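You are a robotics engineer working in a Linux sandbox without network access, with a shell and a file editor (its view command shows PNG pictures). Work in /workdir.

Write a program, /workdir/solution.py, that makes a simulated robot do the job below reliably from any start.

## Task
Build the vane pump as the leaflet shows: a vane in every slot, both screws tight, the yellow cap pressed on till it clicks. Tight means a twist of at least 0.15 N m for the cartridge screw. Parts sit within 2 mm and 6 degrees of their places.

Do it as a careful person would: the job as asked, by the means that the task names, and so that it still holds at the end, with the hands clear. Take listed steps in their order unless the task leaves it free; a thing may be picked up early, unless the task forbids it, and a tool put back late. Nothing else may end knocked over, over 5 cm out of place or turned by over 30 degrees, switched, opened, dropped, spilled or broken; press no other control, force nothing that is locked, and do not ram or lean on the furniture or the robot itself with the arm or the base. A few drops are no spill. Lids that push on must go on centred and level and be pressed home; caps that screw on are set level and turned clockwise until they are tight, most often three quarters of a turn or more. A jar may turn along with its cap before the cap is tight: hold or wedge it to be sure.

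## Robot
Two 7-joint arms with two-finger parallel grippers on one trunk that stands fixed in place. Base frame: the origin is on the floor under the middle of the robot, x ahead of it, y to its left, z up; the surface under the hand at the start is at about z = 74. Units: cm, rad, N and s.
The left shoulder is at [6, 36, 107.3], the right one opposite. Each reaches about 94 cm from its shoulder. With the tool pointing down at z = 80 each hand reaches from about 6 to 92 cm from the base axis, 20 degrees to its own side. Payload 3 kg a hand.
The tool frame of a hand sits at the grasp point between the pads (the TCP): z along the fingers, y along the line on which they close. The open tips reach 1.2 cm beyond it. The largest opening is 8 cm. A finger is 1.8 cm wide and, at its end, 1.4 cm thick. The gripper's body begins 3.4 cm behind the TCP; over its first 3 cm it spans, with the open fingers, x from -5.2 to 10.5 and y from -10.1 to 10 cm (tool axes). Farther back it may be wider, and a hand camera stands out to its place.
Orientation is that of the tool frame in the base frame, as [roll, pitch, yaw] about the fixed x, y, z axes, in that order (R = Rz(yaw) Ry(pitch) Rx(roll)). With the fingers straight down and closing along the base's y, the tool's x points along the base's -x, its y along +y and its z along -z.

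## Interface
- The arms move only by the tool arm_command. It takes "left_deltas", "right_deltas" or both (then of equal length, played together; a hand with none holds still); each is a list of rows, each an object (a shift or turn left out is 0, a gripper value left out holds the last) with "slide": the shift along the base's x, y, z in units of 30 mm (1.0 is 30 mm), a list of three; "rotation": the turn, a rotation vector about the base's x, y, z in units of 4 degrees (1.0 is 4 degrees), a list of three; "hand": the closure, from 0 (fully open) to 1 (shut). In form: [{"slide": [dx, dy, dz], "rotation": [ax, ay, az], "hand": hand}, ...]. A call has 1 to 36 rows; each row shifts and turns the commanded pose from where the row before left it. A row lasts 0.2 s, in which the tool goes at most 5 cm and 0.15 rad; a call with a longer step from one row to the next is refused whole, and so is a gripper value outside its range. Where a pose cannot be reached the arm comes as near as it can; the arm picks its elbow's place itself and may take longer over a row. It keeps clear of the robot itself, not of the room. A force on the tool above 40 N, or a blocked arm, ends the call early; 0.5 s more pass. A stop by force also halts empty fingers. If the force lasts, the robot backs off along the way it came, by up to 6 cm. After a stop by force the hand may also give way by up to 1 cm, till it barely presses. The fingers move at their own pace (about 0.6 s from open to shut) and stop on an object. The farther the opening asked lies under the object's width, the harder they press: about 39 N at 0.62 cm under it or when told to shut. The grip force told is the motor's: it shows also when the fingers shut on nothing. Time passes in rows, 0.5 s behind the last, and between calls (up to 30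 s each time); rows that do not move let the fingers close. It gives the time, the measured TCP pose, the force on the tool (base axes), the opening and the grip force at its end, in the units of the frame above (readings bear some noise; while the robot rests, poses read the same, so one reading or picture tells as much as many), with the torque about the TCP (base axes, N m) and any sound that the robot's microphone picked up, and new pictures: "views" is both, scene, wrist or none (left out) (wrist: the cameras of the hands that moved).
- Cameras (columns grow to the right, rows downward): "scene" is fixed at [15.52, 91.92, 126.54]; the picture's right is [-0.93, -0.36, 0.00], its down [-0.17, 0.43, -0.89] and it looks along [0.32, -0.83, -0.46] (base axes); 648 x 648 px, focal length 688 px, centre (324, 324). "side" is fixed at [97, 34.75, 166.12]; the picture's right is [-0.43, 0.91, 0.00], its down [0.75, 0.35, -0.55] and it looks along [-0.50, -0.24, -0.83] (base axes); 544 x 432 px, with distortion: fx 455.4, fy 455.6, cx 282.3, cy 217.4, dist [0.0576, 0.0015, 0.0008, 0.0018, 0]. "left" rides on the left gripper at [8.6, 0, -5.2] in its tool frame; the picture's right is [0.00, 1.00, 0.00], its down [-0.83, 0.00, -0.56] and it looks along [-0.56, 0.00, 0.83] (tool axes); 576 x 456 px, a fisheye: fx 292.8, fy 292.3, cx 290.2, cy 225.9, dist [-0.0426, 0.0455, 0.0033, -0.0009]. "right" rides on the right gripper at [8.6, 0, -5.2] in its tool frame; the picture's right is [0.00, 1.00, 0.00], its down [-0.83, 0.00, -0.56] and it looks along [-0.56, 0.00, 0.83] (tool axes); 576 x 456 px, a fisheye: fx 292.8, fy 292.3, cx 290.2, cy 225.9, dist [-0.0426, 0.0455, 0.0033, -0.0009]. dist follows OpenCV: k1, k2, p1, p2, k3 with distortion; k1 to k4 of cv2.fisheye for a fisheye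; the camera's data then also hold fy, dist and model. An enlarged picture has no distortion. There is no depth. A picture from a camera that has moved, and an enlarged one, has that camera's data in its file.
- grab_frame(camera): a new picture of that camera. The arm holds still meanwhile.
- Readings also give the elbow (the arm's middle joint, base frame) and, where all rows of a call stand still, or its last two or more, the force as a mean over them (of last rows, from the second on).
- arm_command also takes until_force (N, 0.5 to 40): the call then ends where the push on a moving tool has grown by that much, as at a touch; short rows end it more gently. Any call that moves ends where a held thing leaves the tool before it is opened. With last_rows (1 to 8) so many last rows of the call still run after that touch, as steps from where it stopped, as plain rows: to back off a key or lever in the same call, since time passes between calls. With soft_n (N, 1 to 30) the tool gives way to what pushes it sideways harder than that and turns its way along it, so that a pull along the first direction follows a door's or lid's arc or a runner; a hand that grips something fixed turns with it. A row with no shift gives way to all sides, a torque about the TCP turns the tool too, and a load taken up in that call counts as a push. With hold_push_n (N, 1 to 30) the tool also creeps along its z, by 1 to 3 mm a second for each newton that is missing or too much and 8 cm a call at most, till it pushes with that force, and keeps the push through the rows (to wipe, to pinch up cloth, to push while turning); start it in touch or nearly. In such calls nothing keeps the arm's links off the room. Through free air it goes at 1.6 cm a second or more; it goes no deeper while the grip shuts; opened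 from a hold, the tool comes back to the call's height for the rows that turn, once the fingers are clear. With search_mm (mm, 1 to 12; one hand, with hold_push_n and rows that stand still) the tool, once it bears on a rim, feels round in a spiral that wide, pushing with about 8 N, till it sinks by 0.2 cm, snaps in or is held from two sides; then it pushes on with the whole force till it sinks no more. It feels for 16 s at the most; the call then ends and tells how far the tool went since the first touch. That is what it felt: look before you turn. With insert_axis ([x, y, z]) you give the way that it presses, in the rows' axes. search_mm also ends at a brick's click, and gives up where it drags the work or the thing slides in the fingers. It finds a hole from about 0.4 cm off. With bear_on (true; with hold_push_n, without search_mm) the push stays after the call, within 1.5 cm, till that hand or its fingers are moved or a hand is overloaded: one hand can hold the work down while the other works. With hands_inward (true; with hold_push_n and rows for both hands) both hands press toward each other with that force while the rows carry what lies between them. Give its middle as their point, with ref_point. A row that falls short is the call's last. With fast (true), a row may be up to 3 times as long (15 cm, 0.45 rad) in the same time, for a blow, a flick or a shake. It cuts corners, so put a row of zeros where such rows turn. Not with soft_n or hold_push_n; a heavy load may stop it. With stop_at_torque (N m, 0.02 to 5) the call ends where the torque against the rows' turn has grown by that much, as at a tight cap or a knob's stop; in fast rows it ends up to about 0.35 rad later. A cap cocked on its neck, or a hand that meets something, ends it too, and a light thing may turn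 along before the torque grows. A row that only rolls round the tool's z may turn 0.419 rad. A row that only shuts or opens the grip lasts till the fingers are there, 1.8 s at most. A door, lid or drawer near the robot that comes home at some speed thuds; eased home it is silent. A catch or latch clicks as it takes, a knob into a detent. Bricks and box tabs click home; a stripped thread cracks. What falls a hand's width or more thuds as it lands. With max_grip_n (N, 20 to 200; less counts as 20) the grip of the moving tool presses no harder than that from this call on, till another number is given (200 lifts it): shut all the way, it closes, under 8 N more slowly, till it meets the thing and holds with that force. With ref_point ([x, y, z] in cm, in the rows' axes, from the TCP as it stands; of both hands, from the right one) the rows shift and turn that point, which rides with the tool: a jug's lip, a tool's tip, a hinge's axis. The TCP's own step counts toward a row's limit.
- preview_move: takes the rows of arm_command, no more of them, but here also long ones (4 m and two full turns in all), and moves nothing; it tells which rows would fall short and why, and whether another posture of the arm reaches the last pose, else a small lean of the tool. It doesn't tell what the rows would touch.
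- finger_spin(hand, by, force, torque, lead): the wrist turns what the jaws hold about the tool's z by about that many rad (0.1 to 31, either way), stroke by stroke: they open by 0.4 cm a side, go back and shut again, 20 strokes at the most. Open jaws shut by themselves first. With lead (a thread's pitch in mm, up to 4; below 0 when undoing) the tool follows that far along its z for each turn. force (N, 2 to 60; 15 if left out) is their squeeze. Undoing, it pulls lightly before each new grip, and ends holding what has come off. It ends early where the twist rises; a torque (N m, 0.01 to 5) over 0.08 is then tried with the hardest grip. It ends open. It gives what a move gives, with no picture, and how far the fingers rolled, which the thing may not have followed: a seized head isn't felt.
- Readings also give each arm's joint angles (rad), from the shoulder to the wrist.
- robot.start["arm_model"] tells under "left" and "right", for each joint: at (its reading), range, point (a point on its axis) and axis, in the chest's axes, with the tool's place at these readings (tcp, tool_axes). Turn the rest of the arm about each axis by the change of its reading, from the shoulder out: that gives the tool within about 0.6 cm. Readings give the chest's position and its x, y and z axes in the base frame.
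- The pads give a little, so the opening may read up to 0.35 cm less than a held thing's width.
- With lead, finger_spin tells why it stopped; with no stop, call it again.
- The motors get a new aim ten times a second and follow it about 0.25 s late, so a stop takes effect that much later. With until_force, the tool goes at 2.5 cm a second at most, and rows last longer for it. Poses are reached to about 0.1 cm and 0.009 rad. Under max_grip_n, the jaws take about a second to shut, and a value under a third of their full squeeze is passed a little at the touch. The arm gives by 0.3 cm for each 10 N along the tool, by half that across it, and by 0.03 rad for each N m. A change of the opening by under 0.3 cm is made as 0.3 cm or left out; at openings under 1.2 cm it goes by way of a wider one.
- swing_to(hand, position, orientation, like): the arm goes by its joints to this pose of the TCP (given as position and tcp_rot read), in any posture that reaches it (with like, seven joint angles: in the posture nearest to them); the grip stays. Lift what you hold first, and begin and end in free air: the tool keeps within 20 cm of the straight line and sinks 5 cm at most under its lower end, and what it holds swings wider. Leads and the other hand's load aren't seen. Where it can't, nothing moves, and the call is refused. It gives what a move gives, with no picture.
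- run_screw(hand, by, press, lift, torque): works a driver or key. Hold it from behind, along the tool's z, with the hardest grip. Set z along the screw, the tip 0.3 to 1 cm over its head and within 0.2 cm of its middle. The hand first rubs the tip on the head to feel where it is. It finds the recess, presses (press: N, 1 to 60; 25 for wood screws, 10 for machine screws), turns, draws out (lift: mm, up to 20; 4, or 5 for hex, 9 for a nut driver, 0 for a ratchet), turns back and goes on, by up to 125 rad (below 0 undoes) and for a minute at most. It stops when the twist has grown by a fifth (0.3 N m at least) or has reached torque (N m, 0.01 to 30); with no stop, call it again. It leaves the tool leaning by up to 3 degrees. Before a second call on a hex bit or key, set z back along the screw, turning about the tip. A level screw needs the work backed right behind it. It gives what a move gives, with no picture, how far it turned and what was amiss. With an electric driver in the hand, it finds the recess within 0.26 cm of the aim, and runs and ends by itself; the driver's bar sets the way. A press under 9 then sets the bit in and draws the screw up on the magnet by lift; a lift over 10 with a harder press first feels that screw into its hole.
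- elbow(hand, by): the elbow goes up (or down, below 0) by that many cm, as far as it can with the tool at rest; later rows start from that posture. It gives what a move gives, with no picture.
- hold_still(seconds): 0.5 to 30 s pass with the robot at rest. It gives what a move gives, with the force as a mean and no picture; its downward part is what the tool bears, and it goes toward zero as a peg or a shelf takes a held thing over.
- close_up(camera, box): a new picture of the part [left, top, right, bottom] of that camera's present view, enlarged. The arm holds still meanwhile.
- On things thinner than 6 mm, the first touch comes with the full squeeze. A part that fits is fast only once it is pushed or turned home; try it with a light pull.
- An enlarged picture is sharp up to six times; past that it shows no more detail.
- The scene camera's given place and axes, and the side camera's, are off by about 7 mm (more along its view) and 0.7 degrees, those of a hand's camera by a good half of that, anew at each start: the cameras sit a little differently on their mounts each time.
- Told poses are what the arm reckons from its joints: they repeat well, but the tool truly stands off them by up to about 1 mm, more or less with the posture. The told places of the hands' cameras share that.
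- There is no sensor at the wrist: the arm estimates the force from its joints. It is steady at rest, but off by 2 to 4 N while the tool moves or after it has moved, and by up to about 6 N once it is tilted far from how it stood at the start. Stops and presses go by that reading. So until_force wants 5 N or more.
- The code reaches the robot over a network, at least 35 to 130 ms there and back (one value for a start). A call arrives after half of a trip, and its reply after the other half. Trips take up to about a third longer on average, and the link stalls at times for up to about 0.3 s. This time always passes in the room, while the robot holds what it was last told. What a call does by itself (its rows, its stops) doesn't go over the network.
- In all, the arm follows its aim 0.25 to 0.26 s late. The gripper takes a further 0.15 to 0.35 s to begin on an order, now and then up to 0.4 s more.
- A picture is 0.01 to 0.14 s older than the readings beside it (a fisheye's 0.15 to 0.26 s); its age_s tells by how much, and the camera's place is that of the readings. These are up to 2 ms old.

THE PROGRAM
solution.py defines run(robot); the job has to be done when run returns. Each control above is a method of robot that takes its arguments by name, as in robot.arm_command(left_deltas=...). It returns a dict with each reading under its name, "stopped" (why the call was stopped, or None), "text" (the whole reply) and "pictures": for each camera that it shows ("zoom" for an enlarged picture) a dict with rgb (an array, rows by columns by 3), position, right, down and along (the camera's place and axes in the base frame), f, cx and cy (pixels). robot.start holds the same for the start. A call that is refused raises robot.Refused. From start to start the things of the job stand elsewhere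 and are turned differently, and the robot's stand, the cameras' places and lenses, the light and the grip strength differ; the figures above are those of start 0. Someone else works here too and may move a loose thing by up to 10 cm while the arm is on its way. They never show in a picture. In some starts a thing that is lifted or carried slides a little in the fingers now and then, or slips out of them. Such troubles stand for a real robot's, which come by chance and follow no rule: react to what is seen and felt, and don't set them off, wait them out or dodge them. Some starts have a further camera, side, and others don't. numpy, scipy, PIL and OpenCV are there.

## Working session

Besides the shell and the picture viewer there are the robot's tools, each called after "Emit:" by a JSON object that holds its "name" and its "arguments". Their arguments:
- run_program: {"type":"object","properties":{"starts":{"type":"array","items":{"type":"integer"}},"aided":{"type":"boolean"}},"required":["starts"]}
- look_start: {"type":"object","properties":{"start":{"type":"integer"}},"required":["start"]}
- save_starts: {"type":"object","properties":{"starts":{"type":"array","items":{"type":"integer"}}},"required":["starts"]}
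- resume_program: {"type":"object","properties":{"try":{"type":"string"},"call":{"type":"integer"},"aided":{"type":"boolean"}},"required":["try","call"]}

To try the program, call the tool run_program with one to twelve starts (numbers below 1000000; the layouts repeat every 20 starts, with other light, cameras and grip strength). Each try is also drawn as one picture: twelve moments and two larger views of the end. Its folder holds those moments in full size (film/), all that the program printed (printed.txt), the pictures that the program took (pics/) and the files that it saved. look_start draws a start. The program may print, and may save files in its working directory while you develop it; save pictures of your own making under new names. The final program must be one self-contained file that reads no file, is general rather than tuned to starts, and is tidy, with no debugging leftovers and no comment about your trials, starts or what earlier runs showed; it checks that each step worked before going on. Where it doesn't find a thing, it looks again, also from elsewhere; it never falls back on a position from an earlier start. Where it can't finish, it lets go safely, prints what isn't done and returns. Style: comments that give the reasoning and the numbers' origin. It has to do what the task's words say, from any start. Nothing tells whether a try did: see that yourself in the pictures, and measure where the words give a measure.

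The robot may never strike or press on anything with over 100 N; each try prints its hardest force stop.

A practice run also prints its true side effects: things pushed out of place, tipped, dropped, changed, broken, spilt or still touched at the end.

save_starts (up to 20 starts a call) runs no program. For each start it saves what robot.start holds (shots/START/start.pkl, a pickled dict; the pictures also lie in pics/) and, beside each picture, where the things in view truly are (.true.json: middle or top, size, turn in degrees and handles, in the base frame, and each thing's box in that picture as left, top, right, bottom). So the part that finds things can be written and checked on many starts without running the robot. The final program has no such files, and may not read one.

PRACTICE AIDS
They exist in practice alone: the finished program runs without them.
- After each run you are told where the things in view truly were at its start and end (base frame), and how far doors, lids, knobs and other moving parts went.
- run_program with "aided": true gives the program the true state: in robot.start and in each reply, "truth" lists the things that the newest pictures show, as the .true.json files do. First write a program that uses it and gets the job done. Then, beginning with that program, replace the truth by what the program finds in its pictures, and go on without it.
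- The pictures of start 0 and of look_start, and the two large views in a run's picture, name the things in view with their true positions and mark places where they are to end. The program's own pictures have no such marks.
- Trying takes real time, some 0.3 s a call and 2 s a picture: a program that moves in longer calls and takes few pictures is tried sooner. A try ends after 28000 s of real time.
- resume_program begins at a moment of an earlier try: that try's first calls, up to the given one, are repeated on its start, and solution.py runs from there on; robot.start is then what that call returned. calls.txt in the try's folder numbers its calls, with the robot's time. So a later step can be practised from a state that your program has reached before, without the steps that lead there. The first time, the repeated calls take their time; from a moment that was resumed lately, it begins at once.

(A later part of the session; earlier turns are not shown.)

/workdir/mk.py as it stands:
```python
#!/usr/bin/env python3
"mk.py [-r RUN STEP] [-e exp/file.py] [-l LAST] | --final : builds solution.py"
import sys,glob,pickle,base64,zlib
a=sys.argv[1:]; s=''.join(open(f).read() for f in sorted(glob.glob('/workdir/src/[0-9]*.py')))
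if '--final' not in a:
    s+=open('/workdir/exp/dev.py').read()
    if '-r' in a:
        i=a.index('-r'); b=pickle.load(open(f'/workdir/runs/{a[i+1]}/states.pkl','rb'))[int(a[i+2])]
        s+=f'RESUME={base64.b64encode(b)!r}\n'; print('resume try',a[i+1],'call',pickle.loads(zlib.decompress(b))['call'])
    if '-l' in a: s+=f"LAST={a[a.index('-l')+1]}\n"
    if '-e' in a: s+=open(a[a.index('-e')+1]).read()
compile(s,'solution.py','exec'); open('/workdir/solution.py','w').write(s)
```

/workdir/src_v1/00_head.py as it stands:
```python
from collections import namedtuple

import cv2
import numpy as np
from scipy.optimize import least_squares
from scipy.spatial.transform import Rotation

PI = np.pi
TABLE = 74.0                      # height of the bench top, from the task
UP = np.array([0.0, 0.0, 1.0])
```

```bash
cd /workdir; ./mk.py -e exp/key.py && cat src/00_head.py src/10_geom.py src/20_shapes.py src/30_view.py
```

```text
from collections import namedtuple
from functools import lru_cache
from itertools import product

import cv2
import numpy as np
from scipy.optimize import differential_evolution, least_squares
from scipy.spatial.transform import Rotation

PI = np.pi
TABLE = 74.0                      # height of the bench top, from the task
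UP = np.array([0.0, 0.0, 1.0])


# ---------------------------------------------------------------- geometry

def turn(vector):
    return Rotation.from_rotvec(vector).as_matrix()


def turn_between(a, b):
    """The rotation vector (base axes) that takes orientation a to b."""
    return Rotation.from_matrix(b @ a.T).as_rotvec()


def about_z(angle):
    return turn([0, 0, angle])


def tool_axes(yaw, tilt=0.0):
    """Fingers down, the camera on the side opposite to `yaw`; tilt > 0 lifts the camera."""
    return about_z(yaw) @ turn([0, tilt, 0]) @ np.diag([-1.0, 1.0, -1.0])


def wrap(angle, period=2 * PI):
    return (angle + period / 2) % period - period / 2


def heading(angle):
    return np.array([np.cos(angle), np.sin(angle), 0.0])


def at_height(point, z):
    return np.array([point[0], point[1], z], float)


def apart(a, b):
    """Distance as seen from above."""
    return float(np.hypot(a[0] - b[0], a[1] - b[1]))


def polar(radius, degrees, z=0.0):
    return radius * heading(np.radians(degrees)) + z * UP


class Pose:
    """A place `p` and axes `R`; `a * b` is b given in a's frame."""

    def __init__(self, p=(0, 0, 0), R=np.eye(3)):
        self.p, self.R = np.array(p, float), R

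    def __mul__(self, other):
        return Pose(self.out(other.p), self.R @ other.R)

    def inverse(self):
        return Pose(-self.p @ self.R, self.R.T)

    def out(self, points):
        return np.asarray(points) @ self.R.T + self.p

    def into(self, points):
        return (np.asarray(points) - self.p) @ self.R

    def raised(self, height):
        return Pose(self.p + height * UP, self.R)

    @property
    def yaw(self):
        return float(np.arctan2(self.R[1, 0], self.R[0, 0]))

    @property
    def lean(self):
        return float(np.arccos(np.clip(self.R[2, 2], -1, 1)))


def standing(point, yaw=0.0):
    return Pose(point, about_z(yaw))


def block(x, y, z, counts):
    return np.stack(np.meshgrid(*(np.linspace(*ends, n) for ends, n in zip((x, y, z), counts))), -1).reshape(-1, 3)


# ---------------------------------------------------------------- the parts' shapes
# Sizes are in cm, measured on enlarged pictures of the parts. A part's frame has its origin in
# the middle of its foot, z up and x along the long axis of the pump's flange. An edge is a row
# of points, each with its direction. Rims are given where the top face meets the chamfer.

def arc(radius, z, count, centre=(0, 0), start=0.0, end=2 * PI):
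    a = start + (np.arange(count) + 0.5) / count * (end - start)
    return np.stack([centre[0] + radius * np.cos(a), centre[1] + radius * np.sin(a), z + 0 * a,
                     -np.sin(a), np.cos(a), 0 * a], axis=1)


def line(a, b, count):
    a, b = np.array(a, float), np.array(b, float)
    t = (np.arange(count)[:, None] + 0.8) / (count + 0.6)
    return np.hstack([a + t * (b - a), np.tile((b - a) / np.linalg.norm(b - a), (count, 1))])


def placed(edges, pose):
    return np.hstack([pose.out(edges[:, :3]), edges[:, 3:] @ pose.R.T])


class Shape:
    """What a camera sees of a part: fixed edges, and the outlines of its round pieces.

    rounds are cylinders (radius, z0, z1) about z; boxes are (hx, hy, z0, z1). Both hide
    what lies behind them. period is the turn about z after which the part looks the same.
    """

    def __init__(self, edges=(), rounds=(), boxes=(), outlined=False, period=0.0):
        self.edges, self.rounds, self.boxes = list(edges), rounds, boxes
        self.outlined, self.period = outlined, period

    def contains(self, points):
        r, z = np.hypot(points[..., 0], points[..., 1]), points[..., 2]
        inside = np.zeros(z.shape, bool)
        for radius, z0, z1 in self.rounds:
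            inside |= (r < radius - 0.02) & (z > z0 + 0.02) & (z < z1 - 0.02)
        for hx, hy, z0, z1 in self.boxes:
            inside |= ((abs(points[..., 0]) < hx - 0.01) & (abs(points[..., 1]) < hy - 0.01)
                       & (z > z0) & (z < z1 - 0.01))
        return inside

    def seen(self, view, pose):
        """The edges that this view shows of the part at `pose`, in the part's frame."""
        eye = pose.into(view.camera().p)
        edges = list(self.edges)
        for radius, z0, z1 in self.rounds if self.outlined else ():
            side, away = np.arctan2(eye[1], eye[0]), np.hypot(eye[0], eye[1])
            if away > 1.5 * radius:
                for a in side + np.arccos(radius / away) * np.array([-1, 1]):
                    foot = radius * heading(a)
                    edges.append(line(foot + z0 * UP, foot + z1 * UP, int(2 + 5 * (z1 - z0))))
        edges = np.vstack(edges)
        rays = eye - edges[:, :3]
        rays /= np.linalg.norm(rays, axis=1, keepdims=True)
        track = edges[:, None, :3] + rays[:, None] * np.geomspace(0.1, 9, 40)[:, None]
        hidden = self.contains(track) | view.in_fingers(pose.out(track))
        return edges[~hidden.any(axis=1) & view.shows(pose.out(edges[:, :3]))]


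BOLT_CIRCLE = 3.6
PIN_ANGLES, SCREW_ANGLES = (66, 246), (114, 294)      # the leaflet's pins go in the wider holes
FACE = 3.6                                            # the body's top face over its foot
THICK = 2.2                                           # height of ring, rotor, vanes and plate
DISC = 0.78                                           # the plate's disc, round its hub
PIN_LONG, BUSH_TALL, CAP_TALL = 3.8, 2.0, 1.2
SHANK, HEAD = 4.0, 0.8                                # M8 x 40 socket screws


def bolt_holes(z, pin_radius, screw_radius):
    return [arc(radius, z, 12, polar(BOLT_CIRCLE, a))
            for radius, angles in ((pin_radius, PIN_ANGLES), (screw_radius, SCREW_ANGLES))
            for a in angles]


def ports(z, inner, outer, half, angles):
    edges = []
    for a in angles:
        edges += [arc(r, z, 5, (0, 0), *np.radians([a - half, a + half])) for r in (inner, outer)]
        edges += [line(polar(inner, b, z), polar(outer, b, z), 2) for b in (a - half, a + half)]
    return edges


def rotor_slots(z):
    one = np.vstack([line((1.345, y, z), (2.6, y, z), 4) for y in (-0.304, 0.304)]
                    + [line((1.345, -0.3, z), (1.345, 0.3, z), 2), arc(2.625, z, 4, (0, 0), 0.15, 0.48)])
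    return [placed(one, standing((0, 0, 0), k * PI / 5)) for k in range(10)]


def rotor_bore(z):
    return ([arc(0.92, z, 10, (0, 0), a - 0.8, a + 0.8) for a in (0, PI)]
            + [line((-0.55, y, z), (0.55, y, z), 10) for y in (-0.72, 0.72)])


def ring_top(z):
    oval = arc(1, z, 48) * [3.245, 2.868, 1, 3.245, 2.868, 1]
    return [arc(4.355, z, 48), oval] + bolt_holes(z, 0.503, 0.503)


def rectangle(hx, hy, z, counts):
    return ([line((-hx, y, z), (hx, y, z), counts[0]) for y in (-hy, hy)]
            + [line((x, -hy, z), (x, hy, z), counts[1]) for x in (-hx, hx)])


def handle():
    """The key's T-handle: a box of 7.6 x 1.6 x 2 cm with 4 mm chamfers, 8 cm over its tip."""
    edges = rectangle(3.4, 0.4, 10, (14, 3)) + rectangle(3.4, 0.4, 8, (14, 3))
    corners = [(3.4, 0.8), (3.8, 0.4), (3.8, -0.4), (3.4, -0.8)]
    corners += [(-x, -y) for x, y in corners]
    for a, b in zip(corners, corners[1:] + corners[:1]):
        edges += [line((*a, z), (*b, z), int(2 + 1.8 * apart(a, b))) for z in (8.4, 9.6)]
        edges.append(line((*a, 8.4), (*a, 9.6), 3))
    return edges


SHAFT = [(0.87, FACE, 5.7), (0.5, 5.7, 7.8)]          # with two flats up to 5.7, then round
SHAFT_TOP = arc(0.444, 7.8, 12)
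BODY = Shape([arc(4.45, FACE, 48), SHAFT_TOP] + bolt_holes(FACE, 0.48, 0.42)
             + ports(FACE, 2.115, 2.6, 16.8, (45, 135, 225, 315)), SHAFT, period=PI)
RING = Shape(ring_top(THICK), period=PI)
ROTOR = Shape(rotor_slots(THICK) + rotor_bore(THICK), period=PI)
PLATE = Shape([arc(4.39, DISC, 48), arc(1.72, THICK, 24), arc(1.013, THICK, 20)]
              + bolt_holes(DISC, 0.479, 0.479), [(1.75, DISC, THICK)], period=PI)
BUSH_TOP = Shape([arc(1.27, BUSH_TALL, 32), arc(0.635, BUSH_TALL, 20)])
BUSH = Shape(BUSH_TOP.edges + [arc(1.3, BUSH_TALL - 0.25, 16), arc(0.87, 0, 24), arc(0.6, 0, 16)],
             [(0.88, 0, BUSH_TALL - 0.25), (1.3, BUSH_TALL - 0.25, BUSH_TALL)], outlined=True)
CAP = Shape([arc(2.14, CAP_TALL - 0.08, 40), arc(2.14, 0, 40)], [(2.14, 0, CAP_TALL - 0.08)], outlined=True)
PIN = Shape([arc(0.28, PIN_LONG, 12), arc(0.4, PIN_LONG - 0.12, 12), arc(0.4, 0.12, 12), arc(0.28, 0, 12)],
            [(0.4, 0.12, PIN_LONG - 0.12)], outlined=True)
PIN_IN_HOLE = Shape([arc(0.28, PIN_LONG, 16), arc(0.4, PIN_LONG - 0.12, 16)],
                    [(0.4, 1.9, PIN_LONG - 0.12)], outlined=True)
VANE_TOP = rectangle(0.56, 0.15, THICK, (8, 6)) + rectangle(0.6, 0.2, THICK - 0.05, (8, 6))
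VANE_IN_RACK = Shape(VANE_TOP, boxes=[(0.6, 0.2, 0, THICK - 0.05)], period=PI)
VANE = Shape(VANE_TOP + rectangle(0.6, 0.2, 0.05, (8, 8))
             + [line((x, y, 0), (x, y, THICK), 8) for x in (-0.57, 0.57) for y in (-0.2, 0.2)],
             boxes=[(0.56, 0.2, 0.05, THICK - 0.05)], period=PI)
SCREW = Shape([arc(0.62, SHANK + HEAD, 20), arc(0.65, SHANK, 20), arc(0.25, 0, 10)],
              [(0.38, 0.3, SHANK), (0.65, SHANK, SHANK + HEAD)], outlined=True)
SCREW_HEAD = Shape(SCREW.edges[:2], SCREW.rounds[1:], outlined=True)
HANDLE = [(3.4, 0.4, 8.02, 9.98), (3.4, 0.79, 8.4, 9.6), (3.6, 0.6, 8.3, 9.7), (3.79, 0.4, 8.4, 9.6)]
KEY_IN_HOLE = Shape(handle(), boxes=HANDLE, period=PI)
KEY = Shape(handle() + [arc(0.3, 0, 12), arc(0.65, 6.95, 16)], [(0.32, 0, 6.85), (0.65, 6.95, 8)], HANDLE,
            outlined=True, period=PI)

# The pump as it looks from above at its stages, in the body's frame.
PUMP_WITH_RING = Shape(ring_top(FACE + THICK) + [SHAFT_TOP], SHAFT, period=PI)
PUMP_WITH_ROTOR = Shape(rotor_slots(FACE + THICK) + [SHAFT_TOP], SHAFT, period=PI)
DECK = FACE + THICK + DISC                            # the plate's disc, on which the screws bear
PUMP_WITH_PLATE = Shape([arc(4.39, DECK, 48), arc(1.72, FACE + 2 * THICK, 24)] + bolt_holes(DECK, 0.479, 0.479),
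                        [(1.75, DECK, FACE + 2 * THICK)], period=PI)
PUMP_CLOSED = Shape([arc(4.39, DECK, 48)] + bolt_holes(DECK, 0.479, 0.479)[:2], [(2.14, DECK, 8.7)], period=PI)


# ---------------------------------------------------------------- seeing

# Where a hand's camera nominally sits, in tool axes (from the task). Its true mount is off by a
# few mm and is measured at each start: six numbers, a shift and a turn.
CAMERA = Pose([8.6, 0, -5.2], turn([0, -np.arcsin(0.5624), 0]) @ about_z(PI / 2))
TIP = 1.2                         # the fingers reach this far beyond the TCP


def pixels(lens, rays):
    """Where rays (camera axes) fall in a picture, be it a fisheye's or an enlarged one."""
    if lens.get("model") == "fisheye":
        r = np.hypot(rays[..., 0], rays[..., 1]) + 1e-9
        t = np.minimum(np.arctan2(r, rays[..., 2]), 1.3)
        scale = t * np.polyval([*lens["dist"][::-1], 1], t * t) / r
    else:
        scale = 1 / np.maximum(rays[..., 2], 1e-3)
    focal = [lens["f"], lens.get("fy", lens["f"])]
    return rays[..., :2] * scale[..., None] * focal + [lens["cx"] - 0.5, lens["cy"] - 0.5]


def ramp(x, low, high):
    return np.clip((x - low) / (high - low), 0, 1)


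def colours(rgb):
    """How far each pixel is of each colour, 0 to 1. Log ratios of the channels, less those of the
    green bench in the same picture, don't depend on the light, the shade or the camera's cast."""
    log = np.log(cv2.GaussianBlur(rgb.astype(np.float32), (0, 0), 0.8) + 8)
    green, blue = log[..., 1] - log[..., 0], log[..., 2] - log[..., 1]
    sample = (green > 0.14) & (blue < 0.15) & (rgb[..., 1] > 50)
    if sample.any():
        green, blue = green - np.median(green[sample]), blue - np.median(blue[sample])
    around = np.log(cv2.medianBlur(np.ascontiguousarray(rgb[..., 1]), 41) + 8.0, dtype=np.float32)
    bluish, reddish = ramp(blue, 0.2, 0.35), ramp(-green, 0.45, 0.6)
    dark = ramp(around - log.max(axis=2), 0.45, 0.85) * (1 - bluish)
    yellowish, fiery = ramp(-blue, 0.1, 0.22), ramp(-green, 0.8, 0.9)
    pale = ramp(-green, 0.08, 0.15)
    return {"bench": (1 - pale) * (1 - yellowish) * (1 - ramp(blue, 0.08, 0.16)) * (1 - dark),
            "grey": np.maximum(pale * (1 - yellowish) * (1 - reddish) * (1 - bluish), dark),
            "warm": yellowish * (1 - fiery), "orange": yellowish * fiery,
            "red": reddish * (1 - yellowish), "blue": bluish, "dark": dark}


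class View:
    """A picture of a hand's camera, with the tool's pose at that moment."""

    def __init__(self, picture, tool, mount, opening):
        self.lens, self.tool, self.mount, self.opening = picture, tool, mount, opening
        self.rgb = picture["rgb"]
        # The square root evens out the grain between dark and bright parts.
        self.tone = cv2.GaussianBlur(np.sqrt(self.rgb.astype(np.float32) + 4), (0, 0), 1.0)
        self.colours = colours(self.rgb)
        # What is neither bench, rack nor pump body. Bare steel mirrors their colours in places.
        self.stuff = 1 - self.colours["bench"] - self.colours["blue"] - self.colours["red"]

    def camera(self):
        return self.tool * Pose(CAMERA.p + self.mount[:3], turn(self.mount[3:]) @ CAMERA.R)

    def project(self, points):
        return pixels(self.lens, self.camera().into(points))

    def shows(self, points):
        uv = self.project(points)
        return ((uv > 4) & (uv < np.array(self.rgb.shape[1::-1]) - 5)).all(axis=-1)

    def sample(self, image, points):
        uv = self.project(points).astype(np.float32)
        return cv2.remap(image, uv[..., 0], uv[..., 1], cv2.INTER_LINEAR, borderMode=cv2.BORDER_REPLICATE)

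    def in_fingers(self, points):
        x, y, z = np.moveaxis(self.tool.into(points), -1, 0)
        out = abs(y) - self.opening / 2
        flare = np.maximum(-z - 0.5, 0)
        return (abs(x) < 1.05) & (z < TIP + 0.1) & (out > 0.02) & (out < 1.5 + flare)

    def pixels_per_cm(self, point):
        return self.lens["f"] / np.linalg.norm(point - self.camera().p)


def flat_grid(centre, half, step):
    """Points of a level square; the first index runs along x, the second along y."""
    a = np.arange(-round(half / step), round(half / step) + 1) * step
    x, y = np.meshgrid(a, a, indexing="ij")
    return np.asarray(centre) + np.stack([x, y, 0 * x], axis=-1)


def edge_field(view, grid):
    """Edges on a level plane as (cos, sin) of their doubled direction: bright on dark counts as
    dark on bright, since the metal's shade changes with the view. Strong edges saturate at 1."""
    image = view.sample(view.tone, grid)
    gx, gy = cv2.Scharr(image, -1, 0, 1) / 32, cv2.Scharr(image, -1, 1, 0) / 32
    field = np.dstack([(gy * gy - gx * gx).sum(axis=2), (-2 * gx * gy).sum(axis=2)])
    field *= (view.shows(grid) / ((gx * gx + gy * gy).sum(axis=2) + 0.04))[..., None]
    return cv2.GaussianBlur(field.astype(np.float32), (0, 0), 1.0)


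def search(view, shape, guess, span, turns=(0.0,), count=3):
    """The best few poses within `span` cm of the guess, over the given turns about the vertical.
    Edges alone would take a shadow and a highlight for a pin, so its colour counts as well."""
    eye = view.camera().p
    edges = shape.seen(view, guess)
    if len(edges) < 8:
        return []
    plane = np.median(guess.out(edges[:, :3])[:, 2])
    pivot = guess.out(np.mean([edge[:, 2].mean() for edge in shape.edges]) * UP)
    centre = eye + (pivot - eye) * (plane - eye[2]) / (pivot[2] - eye[2])

    def flatten(points):
        return (eye + (points - eye) * ((plane - eye[2]) / (points[:, 2:] - eye[2])) - centre)[:, :2]

    reach = 1.15 * np.linalg.norm(flatten(guess.out(edges[:, :3])), axis=1).max() + 0.4
    step = np.clip(reach / 70, 0.035, 0.08)
    half = int(reach / step)
    grid = flat_grid(centre, (half + int(span / step)) * step, step)
    field, found = np.dstack([edge_field(view, grid), view.sample(view.stuff, grid)]), []
    for angle in turns:
        pose = Pose(pivot + about_z(angle) @ (guess.p - pivot), about_z(angle) @ guess.R)
        world = placed(shape.seen(view, pose) if angle else edges, pose)
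        if len(world) < 8:
            continue
        at = flatten(world[:, :3])
        along = flatten(world[:, :3] + 0.01 * world[:, 3:]) - at
        doubled = 2 * np.arctan2(along[:, 1], along[:, 0])
        cell = np.clip(np.rint(at / step).astype(np.int32) + half, 0, 2 * half)
        lines, inside = np.zeros((2 * half + 1, 2 * half + 1, 2)), np.zeros((2 * half + 1, 2 * half + 1))
        np.add.at(lines, tuple(cell.T), np.stack([np.cos(doubled), np.sin(doubled)], axis=1))
        cv2.fillConvexPoly(inside, cv2.convexHull(cell[:, ::-1].copy()), 1)
        border = cv2.dilate(inside, np.ones((9, 9))) - inside
        template = np.dstack([lines / max(len(world), len(edges)), (inside / inside.sum() - border / border.sum()) / 2])
        score = cv2.matchTemplate(field, template.astype(np.float32), cv2.TM_CCORR)
        best = np.unravel_index(score.argmax(), score.shape)
        shift = (np.array(best) - len(score) // 2) * step
        found.append((score.max(), angle, Pose(pose.p + [*shift, 0], pose.R)))
    kept = []
    for score, angle, pose in sorted(found, key=lambda item: -item[0]):
        if len(kept) < count and all(abs(angle - other) > 0.2 for other, _ in kept):
            kept.append((angle, pose))
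    return [pose for _, pose in kept]


def nearest_edges(view, edges, window):
    """For each model point, the picture's edge across it within `window` pixels:
    its pixel, the direction across, and a weight that is 0 where there is none."""
    uv = view.project(edges[:, :3])
    along = view.project(edges[:, :3] + 0.01 * edges[:, 3:]) - uv
    along /= np.linalg.norm(along, axis=1, keepdims=True) + 1e-12
    across = along[:, ::-1] * [1, -1]
    steps = np.arange(-window - 1, window + 1.1, 0.5)
    profile = 0
    for aside in (-2, 0, 2):
        at = (uv[:, None] + steps[:, None] * across[:, None] + aside * along[:, None]).astype(np.float32)
        profile += cv2.remap(view.tone, at[..., 0], at[..., 1], cv2.INTER_LINEAR,
                             borderMode=cv2.BORDER_REPLICATE) / 3
    slope, steps = np.linalg.norm(profile[:, 2:] - profile[:, :-2], axis=2), steps[1:-1]
    peak = (slope[:, 1:-1] >= slope[:, :-2]) & (slope[:, 1:-1] > slope[:, 2:])
    merit = peak * np.minimum(slope[:, 1:-1], 0.6) * np.exp(-0.5 * (steps[1:-1] / (0.6 * window)) ** 2)
    rows, best = np.arange(len(uv)), merit.argmax(axis=1) + 1
    before, top, after = (slope[rows, best + k] for k in (-1, 0, 1))
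    offset = steps[best] + 0.25 * (before - after) / np.minimum(before - 2 * top + after, -1e-9)
    weight = (merit.max(axis=1) > 0) * (top > 0.15) * np.minimum(top / 0.6, 1)
    return uv + np.where(weight > 0, offset, 0)[:, None] * across, across, weight


def agreement(view, shape, pose):
    """The share of the shape's edges that the picture shows within 0.35 mm of their places."""
    edges = shape.seen(view, pose)
    if len(edges) < 8:
        return 0.0
    edges, scale = placed(edges, pose), view.pixels_per_cm(pose.p)
    at, across, weight = nearest_edges(view, edges, max(3, 0.1 * scale))
    miss = abs(((view.project(edges[:, :3]) - at) * across).sum(axis=1))
    return float(np.mean(np.minimum(2 * weight, 1) * (miss < max(1.0, 0.035 * scale))))


def refine(view, shape, pose, spread, axes=np.eye(3), windows=(0.14, 0.08, 0.04)):
    """Pull the shape onto the picture's edges. `spread` is how far it may be off: three shifts
    and three turns along `axes`, 0 for what is known."""
    spread, scale = np.array(spread, float), view.pixels_per_cm(pose.p)
    free, x = spread > 0, np.zeros(np.count_nonzero(spread))

    def moved(x):
        change = np.zeros(6)
        change[free] = x * spread[free]
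        return Pose(pose.p + axes @ change[:3], turn(axes @ change[3:]) @ pose.R)

    for window in windows:
        edges = shape.seen(view, moved(x))
        if len(edges) < 8:
            break
        window = max(2.0, window * scale)
        at, across, weight = nearest_edges(view, placed(edges, moved(x)), window)

        def misses(x):
            miss = ((view.project(moved(x).out(edges[:, :3])) - at) * across).sum(axis=1)
            return np.concatenate([miss * weight, x])

        x = least_squares(misses, x, loss="cauchy", f_scale=max(window / 4, 0.6), max_nfev=6).x
    return moved(x)


def locate(view, shape, guess, span, swing=None, rise=0.0):
    """The pose and agreement of a part within `span` of the guess, turned by up to `swing` from it
    (any way if left out). It is at the guess's height, or with `rise` about that much off it."""
    period = shape.period if abs(guess.R[2, 2]) > 0.9 else 2 * PI
    swing = period / 2 if swing is None else swing
    turns = np.arange(-int(swing / 0.05), int(swing / 0.05) + 1) * 0.05
    spread = [0.5, 0.5, rise, rise / 30, rise / 30, 0.2 if period else 0]
    windows = (0.25, 0.2, 0.14, 0.08, 0.04) if rise else (0.14, 0.08, 0.04)
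    poses = [refine(view, shape, pose, spread, windows=windows) for pose in search(view, shape, guess, span, turns)]
    return max([(pose, agreement(view, shape, pose)) for pose in poses] + [(guess, 0.0)], key=lambda item: item[1])


def height_of(view, shape, pose, heights):
    """Which of these heights over `pose` the part has, and its agreement there. Seen aslant, a
    small part that is higher looks like one that is nearer, so its place has to be known."""
    merits = [agreement(view, shape, refine(view, shape, pose.raised(height), [0.03, 0.03, 0, 0, 0, 0],
                                            windows=(0.06, 0.04))) for height in heights]
    smooth = np.convolve(np.pad(merits, 1, "edge"), [0.3, 0.4, 0.3], "valid")
    best = int(np.argmax(smooth - 0.1 * np.abs(heights)))
    return float(heights[best]), merits[best]


def fit_mount(views, shape, poses):
    """The camera mount under which all views of one part on the bench agree on its pose.
    Sets the mount that the views share; returns the part's pose and the least agreement."""
    mount = views[0].mount
    middle = np.mean([pose.p for pose in poses], axis=0)
    x = np.concatenate([mount, middle[:2], [poses[0].yaw]])
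    spread = np.array([0.4] * 3 + [0.008] * 3 + [9, 9, 9])         # the task's mounting errors
    for window in (3, 4, 3):
        seen = [shape.seen(view, pose) for view, pose in zip(views, poses)]
        found = [nearest_edges(view, placed(edges, pose), window)
                 for view, edges, pose in zip(views, seen, poses)]

        def misses(x):
            mount[:] = x[:6]
            pose = standing([x[6], x[7], TABLE], x[8])
            rows = [((view.project(pose.out(edges[:, :3])) - at) * across).sum(axis=1) * weight
                    for view, edges, (at, across, weight) in zip(views, seen, found)]
            return np.concatenate(rows + [x[:6] / spread[:6]])

        x = least_squares(misses, x, loss="soft_l1", x_scale=spread, max_nfev=20).x
        mount[:] = x[:6]
        pose = standing([x[6], x[7], TABLE], x[8])
        poses = [refine(view, shape, pose, [0.5, 0.5, 0, 0, 0, 0.2]) for view in views]
    return pose, max(apart(pose.p, other.p) for other in poses)
```

```bash
cd /workdir; cat src/40_survey.py src/50_arm.py 
```

```text
# ---------------------------------------------------------------- finding things on the bench

CELL = 0.25                       # cm per cell of the maps; a screw is three cells wide

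# kind: colour, height at which it shows, core (half length, half width), distances from the core
# (where the colour begins, where it ends, where it is surely over) and the share that it fills.
SPOTS = {
    "body": ("red", 1.5, (0, 0), (0, 7.5, 9.0), 0.2),
    "rack": ("blue", 1.5, (9.0, 0), (0, 0.8, 2.2), 0.8),
    "key": ("orange", 10.0, (2.6, 0), (0, 0.6, 1.5), 1),
    "plate": ("warm", 0.8, (0, 0), (1.5, 4.0, 5.0), 0.85),
    "ring": ("grey", 1.7, (0, 0), (3.2, 4.2, 5.3), 0.95),
    "rotor": ("grey", 1.5, (0, 0), (1.0, 2.4, 3.5), 0.95),
    "cap": ("warm", 1.0, (0, 0), (0, 1.9, 2.8), 1),
    "bush": ("warm", 1.7, (0, 0), (0.5, 1.2, 1.9), 0.85),
    "screw": ("dark", 0.5, (1.9, 0), (0, 0.3, 1.0), 1),
}


def disc(radius):
    return cv2.getStructuringElement(cv2.MORPH_ELLIPSE, (2 * int(radius / CELL) + 1,) * 2)


def in_sight(view, points):
    """The fingers show beyond 45 degrees from the tool's axis, and the fisheye's corners are black."""
    ray = view.tool.into(points) - CAMERA.p
    ahead = view.camera().into(points)
    return (view.shows(points) & (ray[..., 0] > -ray[..., 2])
            & (ahead[..., 2] > 0.55 * np.linalg.norm(ahead, axis=-1)))


def core_distance(half, core, angle):
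    a = np.arange(-half, half + 1) * CELL
    x, y = np.meshgrid(a, a, indexing="ij")
    u, v = x * np.cos(angle) + y * np.sin(angle), y * np.cos(angle) - x * np.sin(angle)
    return np.hypot(np.maximum(abs(u) - core[0], 0), np.maximum(abs(v) - core[1], 0))


def mean_over(image, mask):
    return cv2.filter2D(image, -1, (mask / mask.sum()).astype(np.float32), borderType=cv2.BORDER_CONSTANT)


Spot = namedtuple("Spot", "kind score length pose")


def spots(view, kinds):
    """Whatever in a wide picture has the colour and the outline of a kind."""
    maps, eye, found = view.colours, view.camera().p, []
    height = eye[2] - TABLE
    ground = flat_grid(at_height(eye, TABLE), min(34, 1.2 * height), CELL)
    # Floor and leaflet (with its drawings of the same parts) are wider than any part: 14 cm tells.
    other = (view.sample(maps["bench"], ground) < 0.5) | ~in_sight(view, ground)
    wide = cv2.morphologyEx(other.astype(np.uint8), cv2.MORPH_OPEN, disc(7))
    for kind in kinds:
        colour, z, core, (start, end, over), fill = SPOTS[kind]
        grid = ground + z * UP
        below = (ground[..., :2] - eye[:2]) * height / (height - z) / CELL + len(ground) // 2
        clear = 1 - cv2.remap(wide, *below[..., ::-1].astype(np.float32).transpose(2, 0, 1),
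                              cv2.INTER_NEAREST, borderValue=1)
        image = (view.sample(maps[colour], grid) * clear).astype(np.float32)
        rival = image
        if colour in ("grey", "warm", "dark"):      # shadows and rims of other things look alike
            rival = np.maximum(image, (1 - view.sample(maps["bench"] + maps["blue"], grid)) * (0.3 + 0.7 * clear))
        half = int((core[0] + over + 1) / CELL)
        angles = np.arange(0, PI, 0.7 / core[0]) if core[0] else [0.0]
        scores = []
        for angle in angles:
            d = core_distance(half, core, angle)
            beside = mean_over(rival, (d > over) & (d < over + 0.8))
            if start > 2:
                beside += mean_over(image, d < start - 1.5)
            scores.append(mean_over(image, (d >= start) & (d <= end)) / fill - beside)
        score = np.max(scores, axis=0)
        for i, j in np.argwhere((score == cv2.dilate(score, disc(2))) & (score > 0.45)):
            if min(i, j) < half or max(i, j) >= len(score) - half:
                continue
            # The colour's middle and long axis are finer than the steps of the search.
            d = core_distance(half, core, angles[int(np.argmax([s[i, j] for s in scores]))])
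            window = (slice(i - half, i + half + 1), slice(j - half, j + half + 1))
            if not in_sight(view, grid[window][d < over]).all():
                continue
            points, weights = grid[window][d < over][:, :2], image[window][d < over]
            middle = np.average(points, axis=0, weights=weights)
            sizes, axes = np.linalg.eigh(np.cov(points.T, aweights=weights))
            slant = apart(middle, eye) / height
            found.append(Spot(kind, min(score[i, j], 1) - 0.3 * slant ** 2, np.sqrt(12 * sizes[1]),
                              standing(at_height(middle, TABLE), np.arctan2(axes[1, 1], axes[0, 1]))))
    return found


MAP = flat_grid((60, 0, TABLE), 70, CELL)[100:-100]            # x from 15 to 105, y to 70 each way


def bench_map(views):
    """Where any view shows the bare bench, and where the views show something else."""
    bench, seen = np.zeros((2, *MAP.shape[:2]), bool)
    for view in views:
        sight = in_sight(view, MAP)
        bench |= sight & (view.sample(view.colours["bench"], MAP) > 0.5)
        seen |= sight
    return bench, seen & ~bench


# From the bench's near edge on. The work lies in its front 45 cm; boxes and bins begin at 60.
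WORK_DEEP, BACK = 52, 58


def work_area(bench):
    """The x of the bench's near edge, and a map of the bench top on which the work lies."""
    edge = MAP[np.argmax(bench.mean(axis=1) > 0.4), 0, 0]
    top = cv2.morphologyEx((bench & (MAP[..., 0] >= edge)).astype(np.uint8), cv2.MORPH_CLOSE, disc(8))
    return edge, (top > 0) & (MAP[..., 0] < edge + WORK_DEEP) & (abs(MAP[..., 1]) < 62)


def on_map(mask, points):
    cells = np.rint((np.asarray(points)[..., :2] - MAP[0, 0, :2]) / CELL).astype(int)
    return mask[tuple(np.moveaxis(np.clip(cells, 0, np.array(mask.shape) - 1), -1, 0))]


LEAFLET_WIDE, LEAFLET_DEEP, LEAFLET_TALL = 42.6, 14.6, 26.7


def find_leaflet(bench, other):
    """The middle of the leaflet's lower edge, x pointing away from the robot; None if none stands near."""
    wide = cv2.morphologyEx((~bench).astype(np.uint8), cv2.MORPH_OPEN, disc(7))
    image = (other * cv2.dilate(wide, disc(3)) - 1.0 * bench)[::2, ::2].astype(np.float32)
    a = np.arange(-54, 55) * 2 * CELL
    x, y = np.meshgrid(a, a, indexing="ij")
    best = (1.2, None)
    for angle in np.radians(np.arange(-44, 45, 2)):
        u, v = x * np.cos(angle) + y * np.sin(angle), abs(y * np.cos(angle) - x * np.sin(angle))
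        board = (u > 0) & (u < 2) & (v < LEAFLET_WIDE / 2)
        before = (abs(u) < 2) & (v < LEAFLET_WIDE / 2 + 3) & ~board
        score = mean_over(image, board) - mean_over(image, before)
        if score.max() > best[0]:
            i, j = np.unravel_index(score.argmax(), score.shape)
            best = (score.max(), standing(MAP[2 * i, 2 * j], angle))
    return best[1]


def footprint(spot):
    """Points along a spot's core, and how far from them no other thing can have its middle."""
    _, _, core, (_, end, _), _ = SPOTS[spot.kind]
    return spot.pose.out(np.linspace(-core[0], core[0], 9)[:, None] * [1, 0, 0]), end + 0.6


def sort_out(found, wanted):
    """The best spots of each kind, as many as wanted. Large kinds choose first, for their rims
    and shadows look like small ones."""
    chosen, taken = [], []
    for kind in SPOTS:
        mine = []
        for spot in sorted((s for s in found if s.kind == kind), key=lambda s: -s.score):
            free = all(min(apart(spot.pose.p, p) for p in points) > reach for points, reach in taken)
            if len(mine) < wanted.get(kind, 0) and (free or kind == "key"):
                mine.append(spot)
                taken += [footprint(spot)] if kind != "key" else []
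        chosen += mine
    return chosen


# ---------------------------------------------------------------- an arm

class Trouble(Exception):
    """A step didn't go as it should; it can be tried again after a fresh look."""


def hand_points(opening):
    """Points on the fingers and on the rest of the hand, in tool axes. The sizes are the task's,
    split up as a side view of the hand shows them."""
    profile = [(0, TIP), (0.7, TIP), (1.4, TIP), (1.4, 0.3), (1.35, -0.6), (1.8, -1.2), (2.2, -1.8), (2.5, -2.3)]
    fingers = [(x, side * (opening / 2 + out), z) for out, z in profile
               for x in (-0.9, -0.45, 0, 0.45, 0.9) for side in (-1, 1)]
    return np.array(fingers), HAND


HAND = np.vstack([block((-2.4, 2.4), (-10.2, 10.2), (-11, -3.4), (4, 15, 3)),        # palm
                  block((-5.2, -3), (-1.8, 1.8), (-8.5, -4.3), (2, 3, 3)),           # box on its back
                  block((7.4, 9.8), (-1.8, 1.8), (-5.1, -5.1), (2, 3, 1)),           # camera's face
                  block((8, 11.2), (-1.8, 1.8), (-9, -7.5), (3, 3, 2)),              # its back
                  block((3.5, 5.5), (-1, 1), (-7, -7), (2, 2, 1)),                   # its bracket
                  block((-4.5, 4.5), (-9.5, 9.5), (-16, -12), (3, 7, 2)),            # flange and buttons
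                  block((-6, 6), (-6, 6), (-30, -18), (4, 4, 4))])                   # wrist


class Arm:
    def __init__(self, robot, readings, side):
        self.robot, self.readings, self.side = robot, readings, side
        self.sign = 1 if side == "left" else -1
        self.shoulder = np.array([6, 36 * self.sign, 107.3])
        self.mount = np.zeros(6)
        self.lens, self.rested, self.heard = None, False, ""
        self.missed = []              # poses that it fell short of
        self.aim = self.pose()        # rows count from the pose last commanded, not from the one reached

    def read(self, name):
        return self.readings[f"{self.side}_{name}"]

    def pose(self):
        return Pose(self.read("position"), Rotation.from_euler("xyz", self.read("tcp_rot")).as_matrix())

    def azimuth(self, point):
        return float(np.arctan2(*(point - self.shoulder)[1::-1]))

    def yaw(self, pose):
        """The tool's yaw counted as the last joint must go: its 328 degrees lie 45 off centre."""
        middle = self.azimuth(pose.p - 20 * pose.R[:, 2]) - self.sign * PI / 4
        return middle + wrap(np.arctan2(-pose.R[0, 1], pose.R[1, 1]) - middle)

    def stretch(self, pose):
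        """From the shoulder to the wrist, which lies 20.7 cm behind the TCP and 8.8 cm aside
        (from the arm's model). The arm is straight at 71.9 cm."""
        behind = pose.p - 20.7 * pose.R[:, 2] - self.shoulder
        along = behind @ pose.R[:, 2]
        return float(np.hypot(along, np.sqrt(behind @ behind - along ** 2) - 8.8))

    def wrist_bend(self, pose):
        """Joint 6 with the elbow up: the angle from forearm to fingers. It ends at -0.58 rad. By the
        arm's model the links are 32.7 and 39.3 cm long, and the forearm's axis is 0.21 rad off its line."""
        behind = pose.p - 20.7 * pose.R[:, 2] - self.shoulder
        out = np.hypot(*behind[:2])
        tilt = np.arctan2(pose.R[:2, 2] @ behind[:2] / out, -pose.R[2, 2])
        x, z = out - 8.8 * np.cos(tilt), behind[2] - 8.8 * np.sin(tilt)
        corner = np.arccos(min((x * x + z * z + 39.3 ** 2 - 32.7 ** 2) / (2 * 39.3 * np.hypot(x, z)), 1))
        return PI / 2 - (corner + 0.21 - np.arctan2(z, x)) - tilt

    def reaches(self, pose):
        off_centre = self.yaw(pose) - self.azimuth(pose.p - 20 * pose.R[:, 2]) + self.sign * PI / 4
        slant = PI - pose.lean
        return 18 < self.stretch(pose) < 70.3 and abs(off_centre) < 2.65 - 0.3 * slant and self.wrist_bend(pose) > -0.52

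    def track(self, start, goal, step):
        """Poses from start to goal, at most `step` cm and 0.14 rad apart. The way curves round the
        shoulder: a straight one may pass so near to it that the elbow can't fold enough."""
        ends = np.array([(apart(pose.p, self.shoulder), self.azimuth(pose.p), pose.p[2]) for pose in (start, goal)])
        length = np.linalg.norm((ends[1] - ends[0]) * [1, ends[:, 0].max(), 1])
        yaws = self.yaw(start), self.yaw(goal)
        leans = [about_z(-yaw) @ pose.R for yaw, pose in zip(yaws, (start, goal))]
        tilting = turn_between(*leans)
        angle = np.hypot(yaws[1] - yaws[0], np.linalg.norm(tilting))
        count, poses = int(np.ceil(max(length / step, angle / 0.14, 1))), []
        for t in np.arange(1, count + 1) / count:
            radius, azimuth, z = ends[0] + t * (ends[1] - ends[0])
            poses.append(Pose(at_height(self.shoulder + radius * heading(azimuth), z),
                              about_z(yaws[0] + t * (yaws[1] - yaws[0])) @ turn(t * tilting) @ leans[0]))
        return poses

    def call(self, control, **arguments):
        try:
            reply = getattr(self.robot, control)(**arguments)
        except self.robot.Refused as refusal:
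            self.aim = self.pose()
            raise Trouble(f"{control} was refused: {refusal}")
        self.readings.update(reply)
        self.heard += str(reply.get("heard", ""))
        self.rested = control != "arm_command"
        return reply

    def play(self, rows, **options):
        for first in range(0, len(rows), 36):
            reply = self.call("arm_command", **{f"{self.side}_deltas": rows[first:first + 36]}, **options)
            if reply["stopped"]:
                break
        return reply

    def move(self, *goals, step=4.5, opening=None, **options):
        """Go through the goals. Returns whether the last was reached with no stop."""
        rows = []
        for goal in goals:
            for pose in self.track(self.aim, goal, step):
                rows.append({"slide": ((pose.p - self.aim.p) / 3).tolist(),
                             "rotation": (np.degrees(turn_between(self.aim.R, pose.R)) / 4).tolist()})
                self.aim = pose
        if opening is not None:
            rows[0]["hand"] = 1 - opening / 8
        stopped = self.play(rows, **options)["stopped"]
        now = self.pose()
        miss, skew = np.linalg.norm(now.p - self.aim.p), np.linalg.norm(turn_between(now.R, self.aim.R))
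        if stopped or miss > 0.25 or skew > 0.02:
            self.aim = now
        return not stopped and miss < 0.6 and skew < 0.05

    def settle(self, goal, within=0.035, point=(0, 0, 0)):
        """The joints stick by up to a millimetre at the tool; small extra steps take most of it out.
        What counts is where `point` (tool axes) gets."""
        for _ in range(4):
            now = self.pose()
            miss, skew = goal.out(point) - now.out(point), turn_between(now.R, goal.R)
            if np.hypot(*miss[:2]) < within and np.linalg.norm(skew) < 0.008:
                break
            self.aim = Pose(goal.p - 0.8 * (goal.p - now.p), turn(-0.8 * skew) @ goal.R)
            self.move(goal)

    def set_jaws(self, opening):
        self.play([{"hand": 1 - opening / 8}])
        return self.read("opening")

    def rest(self):
        """A picture is up to 0.26 s old, so one taken right after a move shows the end of the move."""
        if not self.rested:
            self.call("hold_still", seconds=0.5)

    def view(self, picture):
        return View(picture, self.pose(), self.mount, self.read("opening"))

    def look_round(self):
        self.rest()
        self.lens = self.call("grab_frame", camera=self.side)["pictures"][self.side]
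        return self.view(self.lens)

    def look(self, point, radius):
        """An enlarged picture of what lies within `radius` of a point."""
        self.rest()
        ray = (self.pose() * Pose(CAMERA.p + self.mount[:3], CAMERA.R)).into(point)
        height, width = self.lens["rgb"].shape[:2]
        # Under a sixth of the picture's width, enlarging shows no more.
        half = int(np.clip(self.lens["f"] * np.arctan(radius / np.linalg.norm(ray)), width / 12, height / 2 - 1))
        u, v = np.clip(pixels(self.lens, ray), half, [width - half, height - half]).astype(int).tolist()
        reply = self.call("close_up", camera=self.side, box=[u - half, v - half, u + half, v + half])
        return self.view(reply["pictures"]["zoom"])
```

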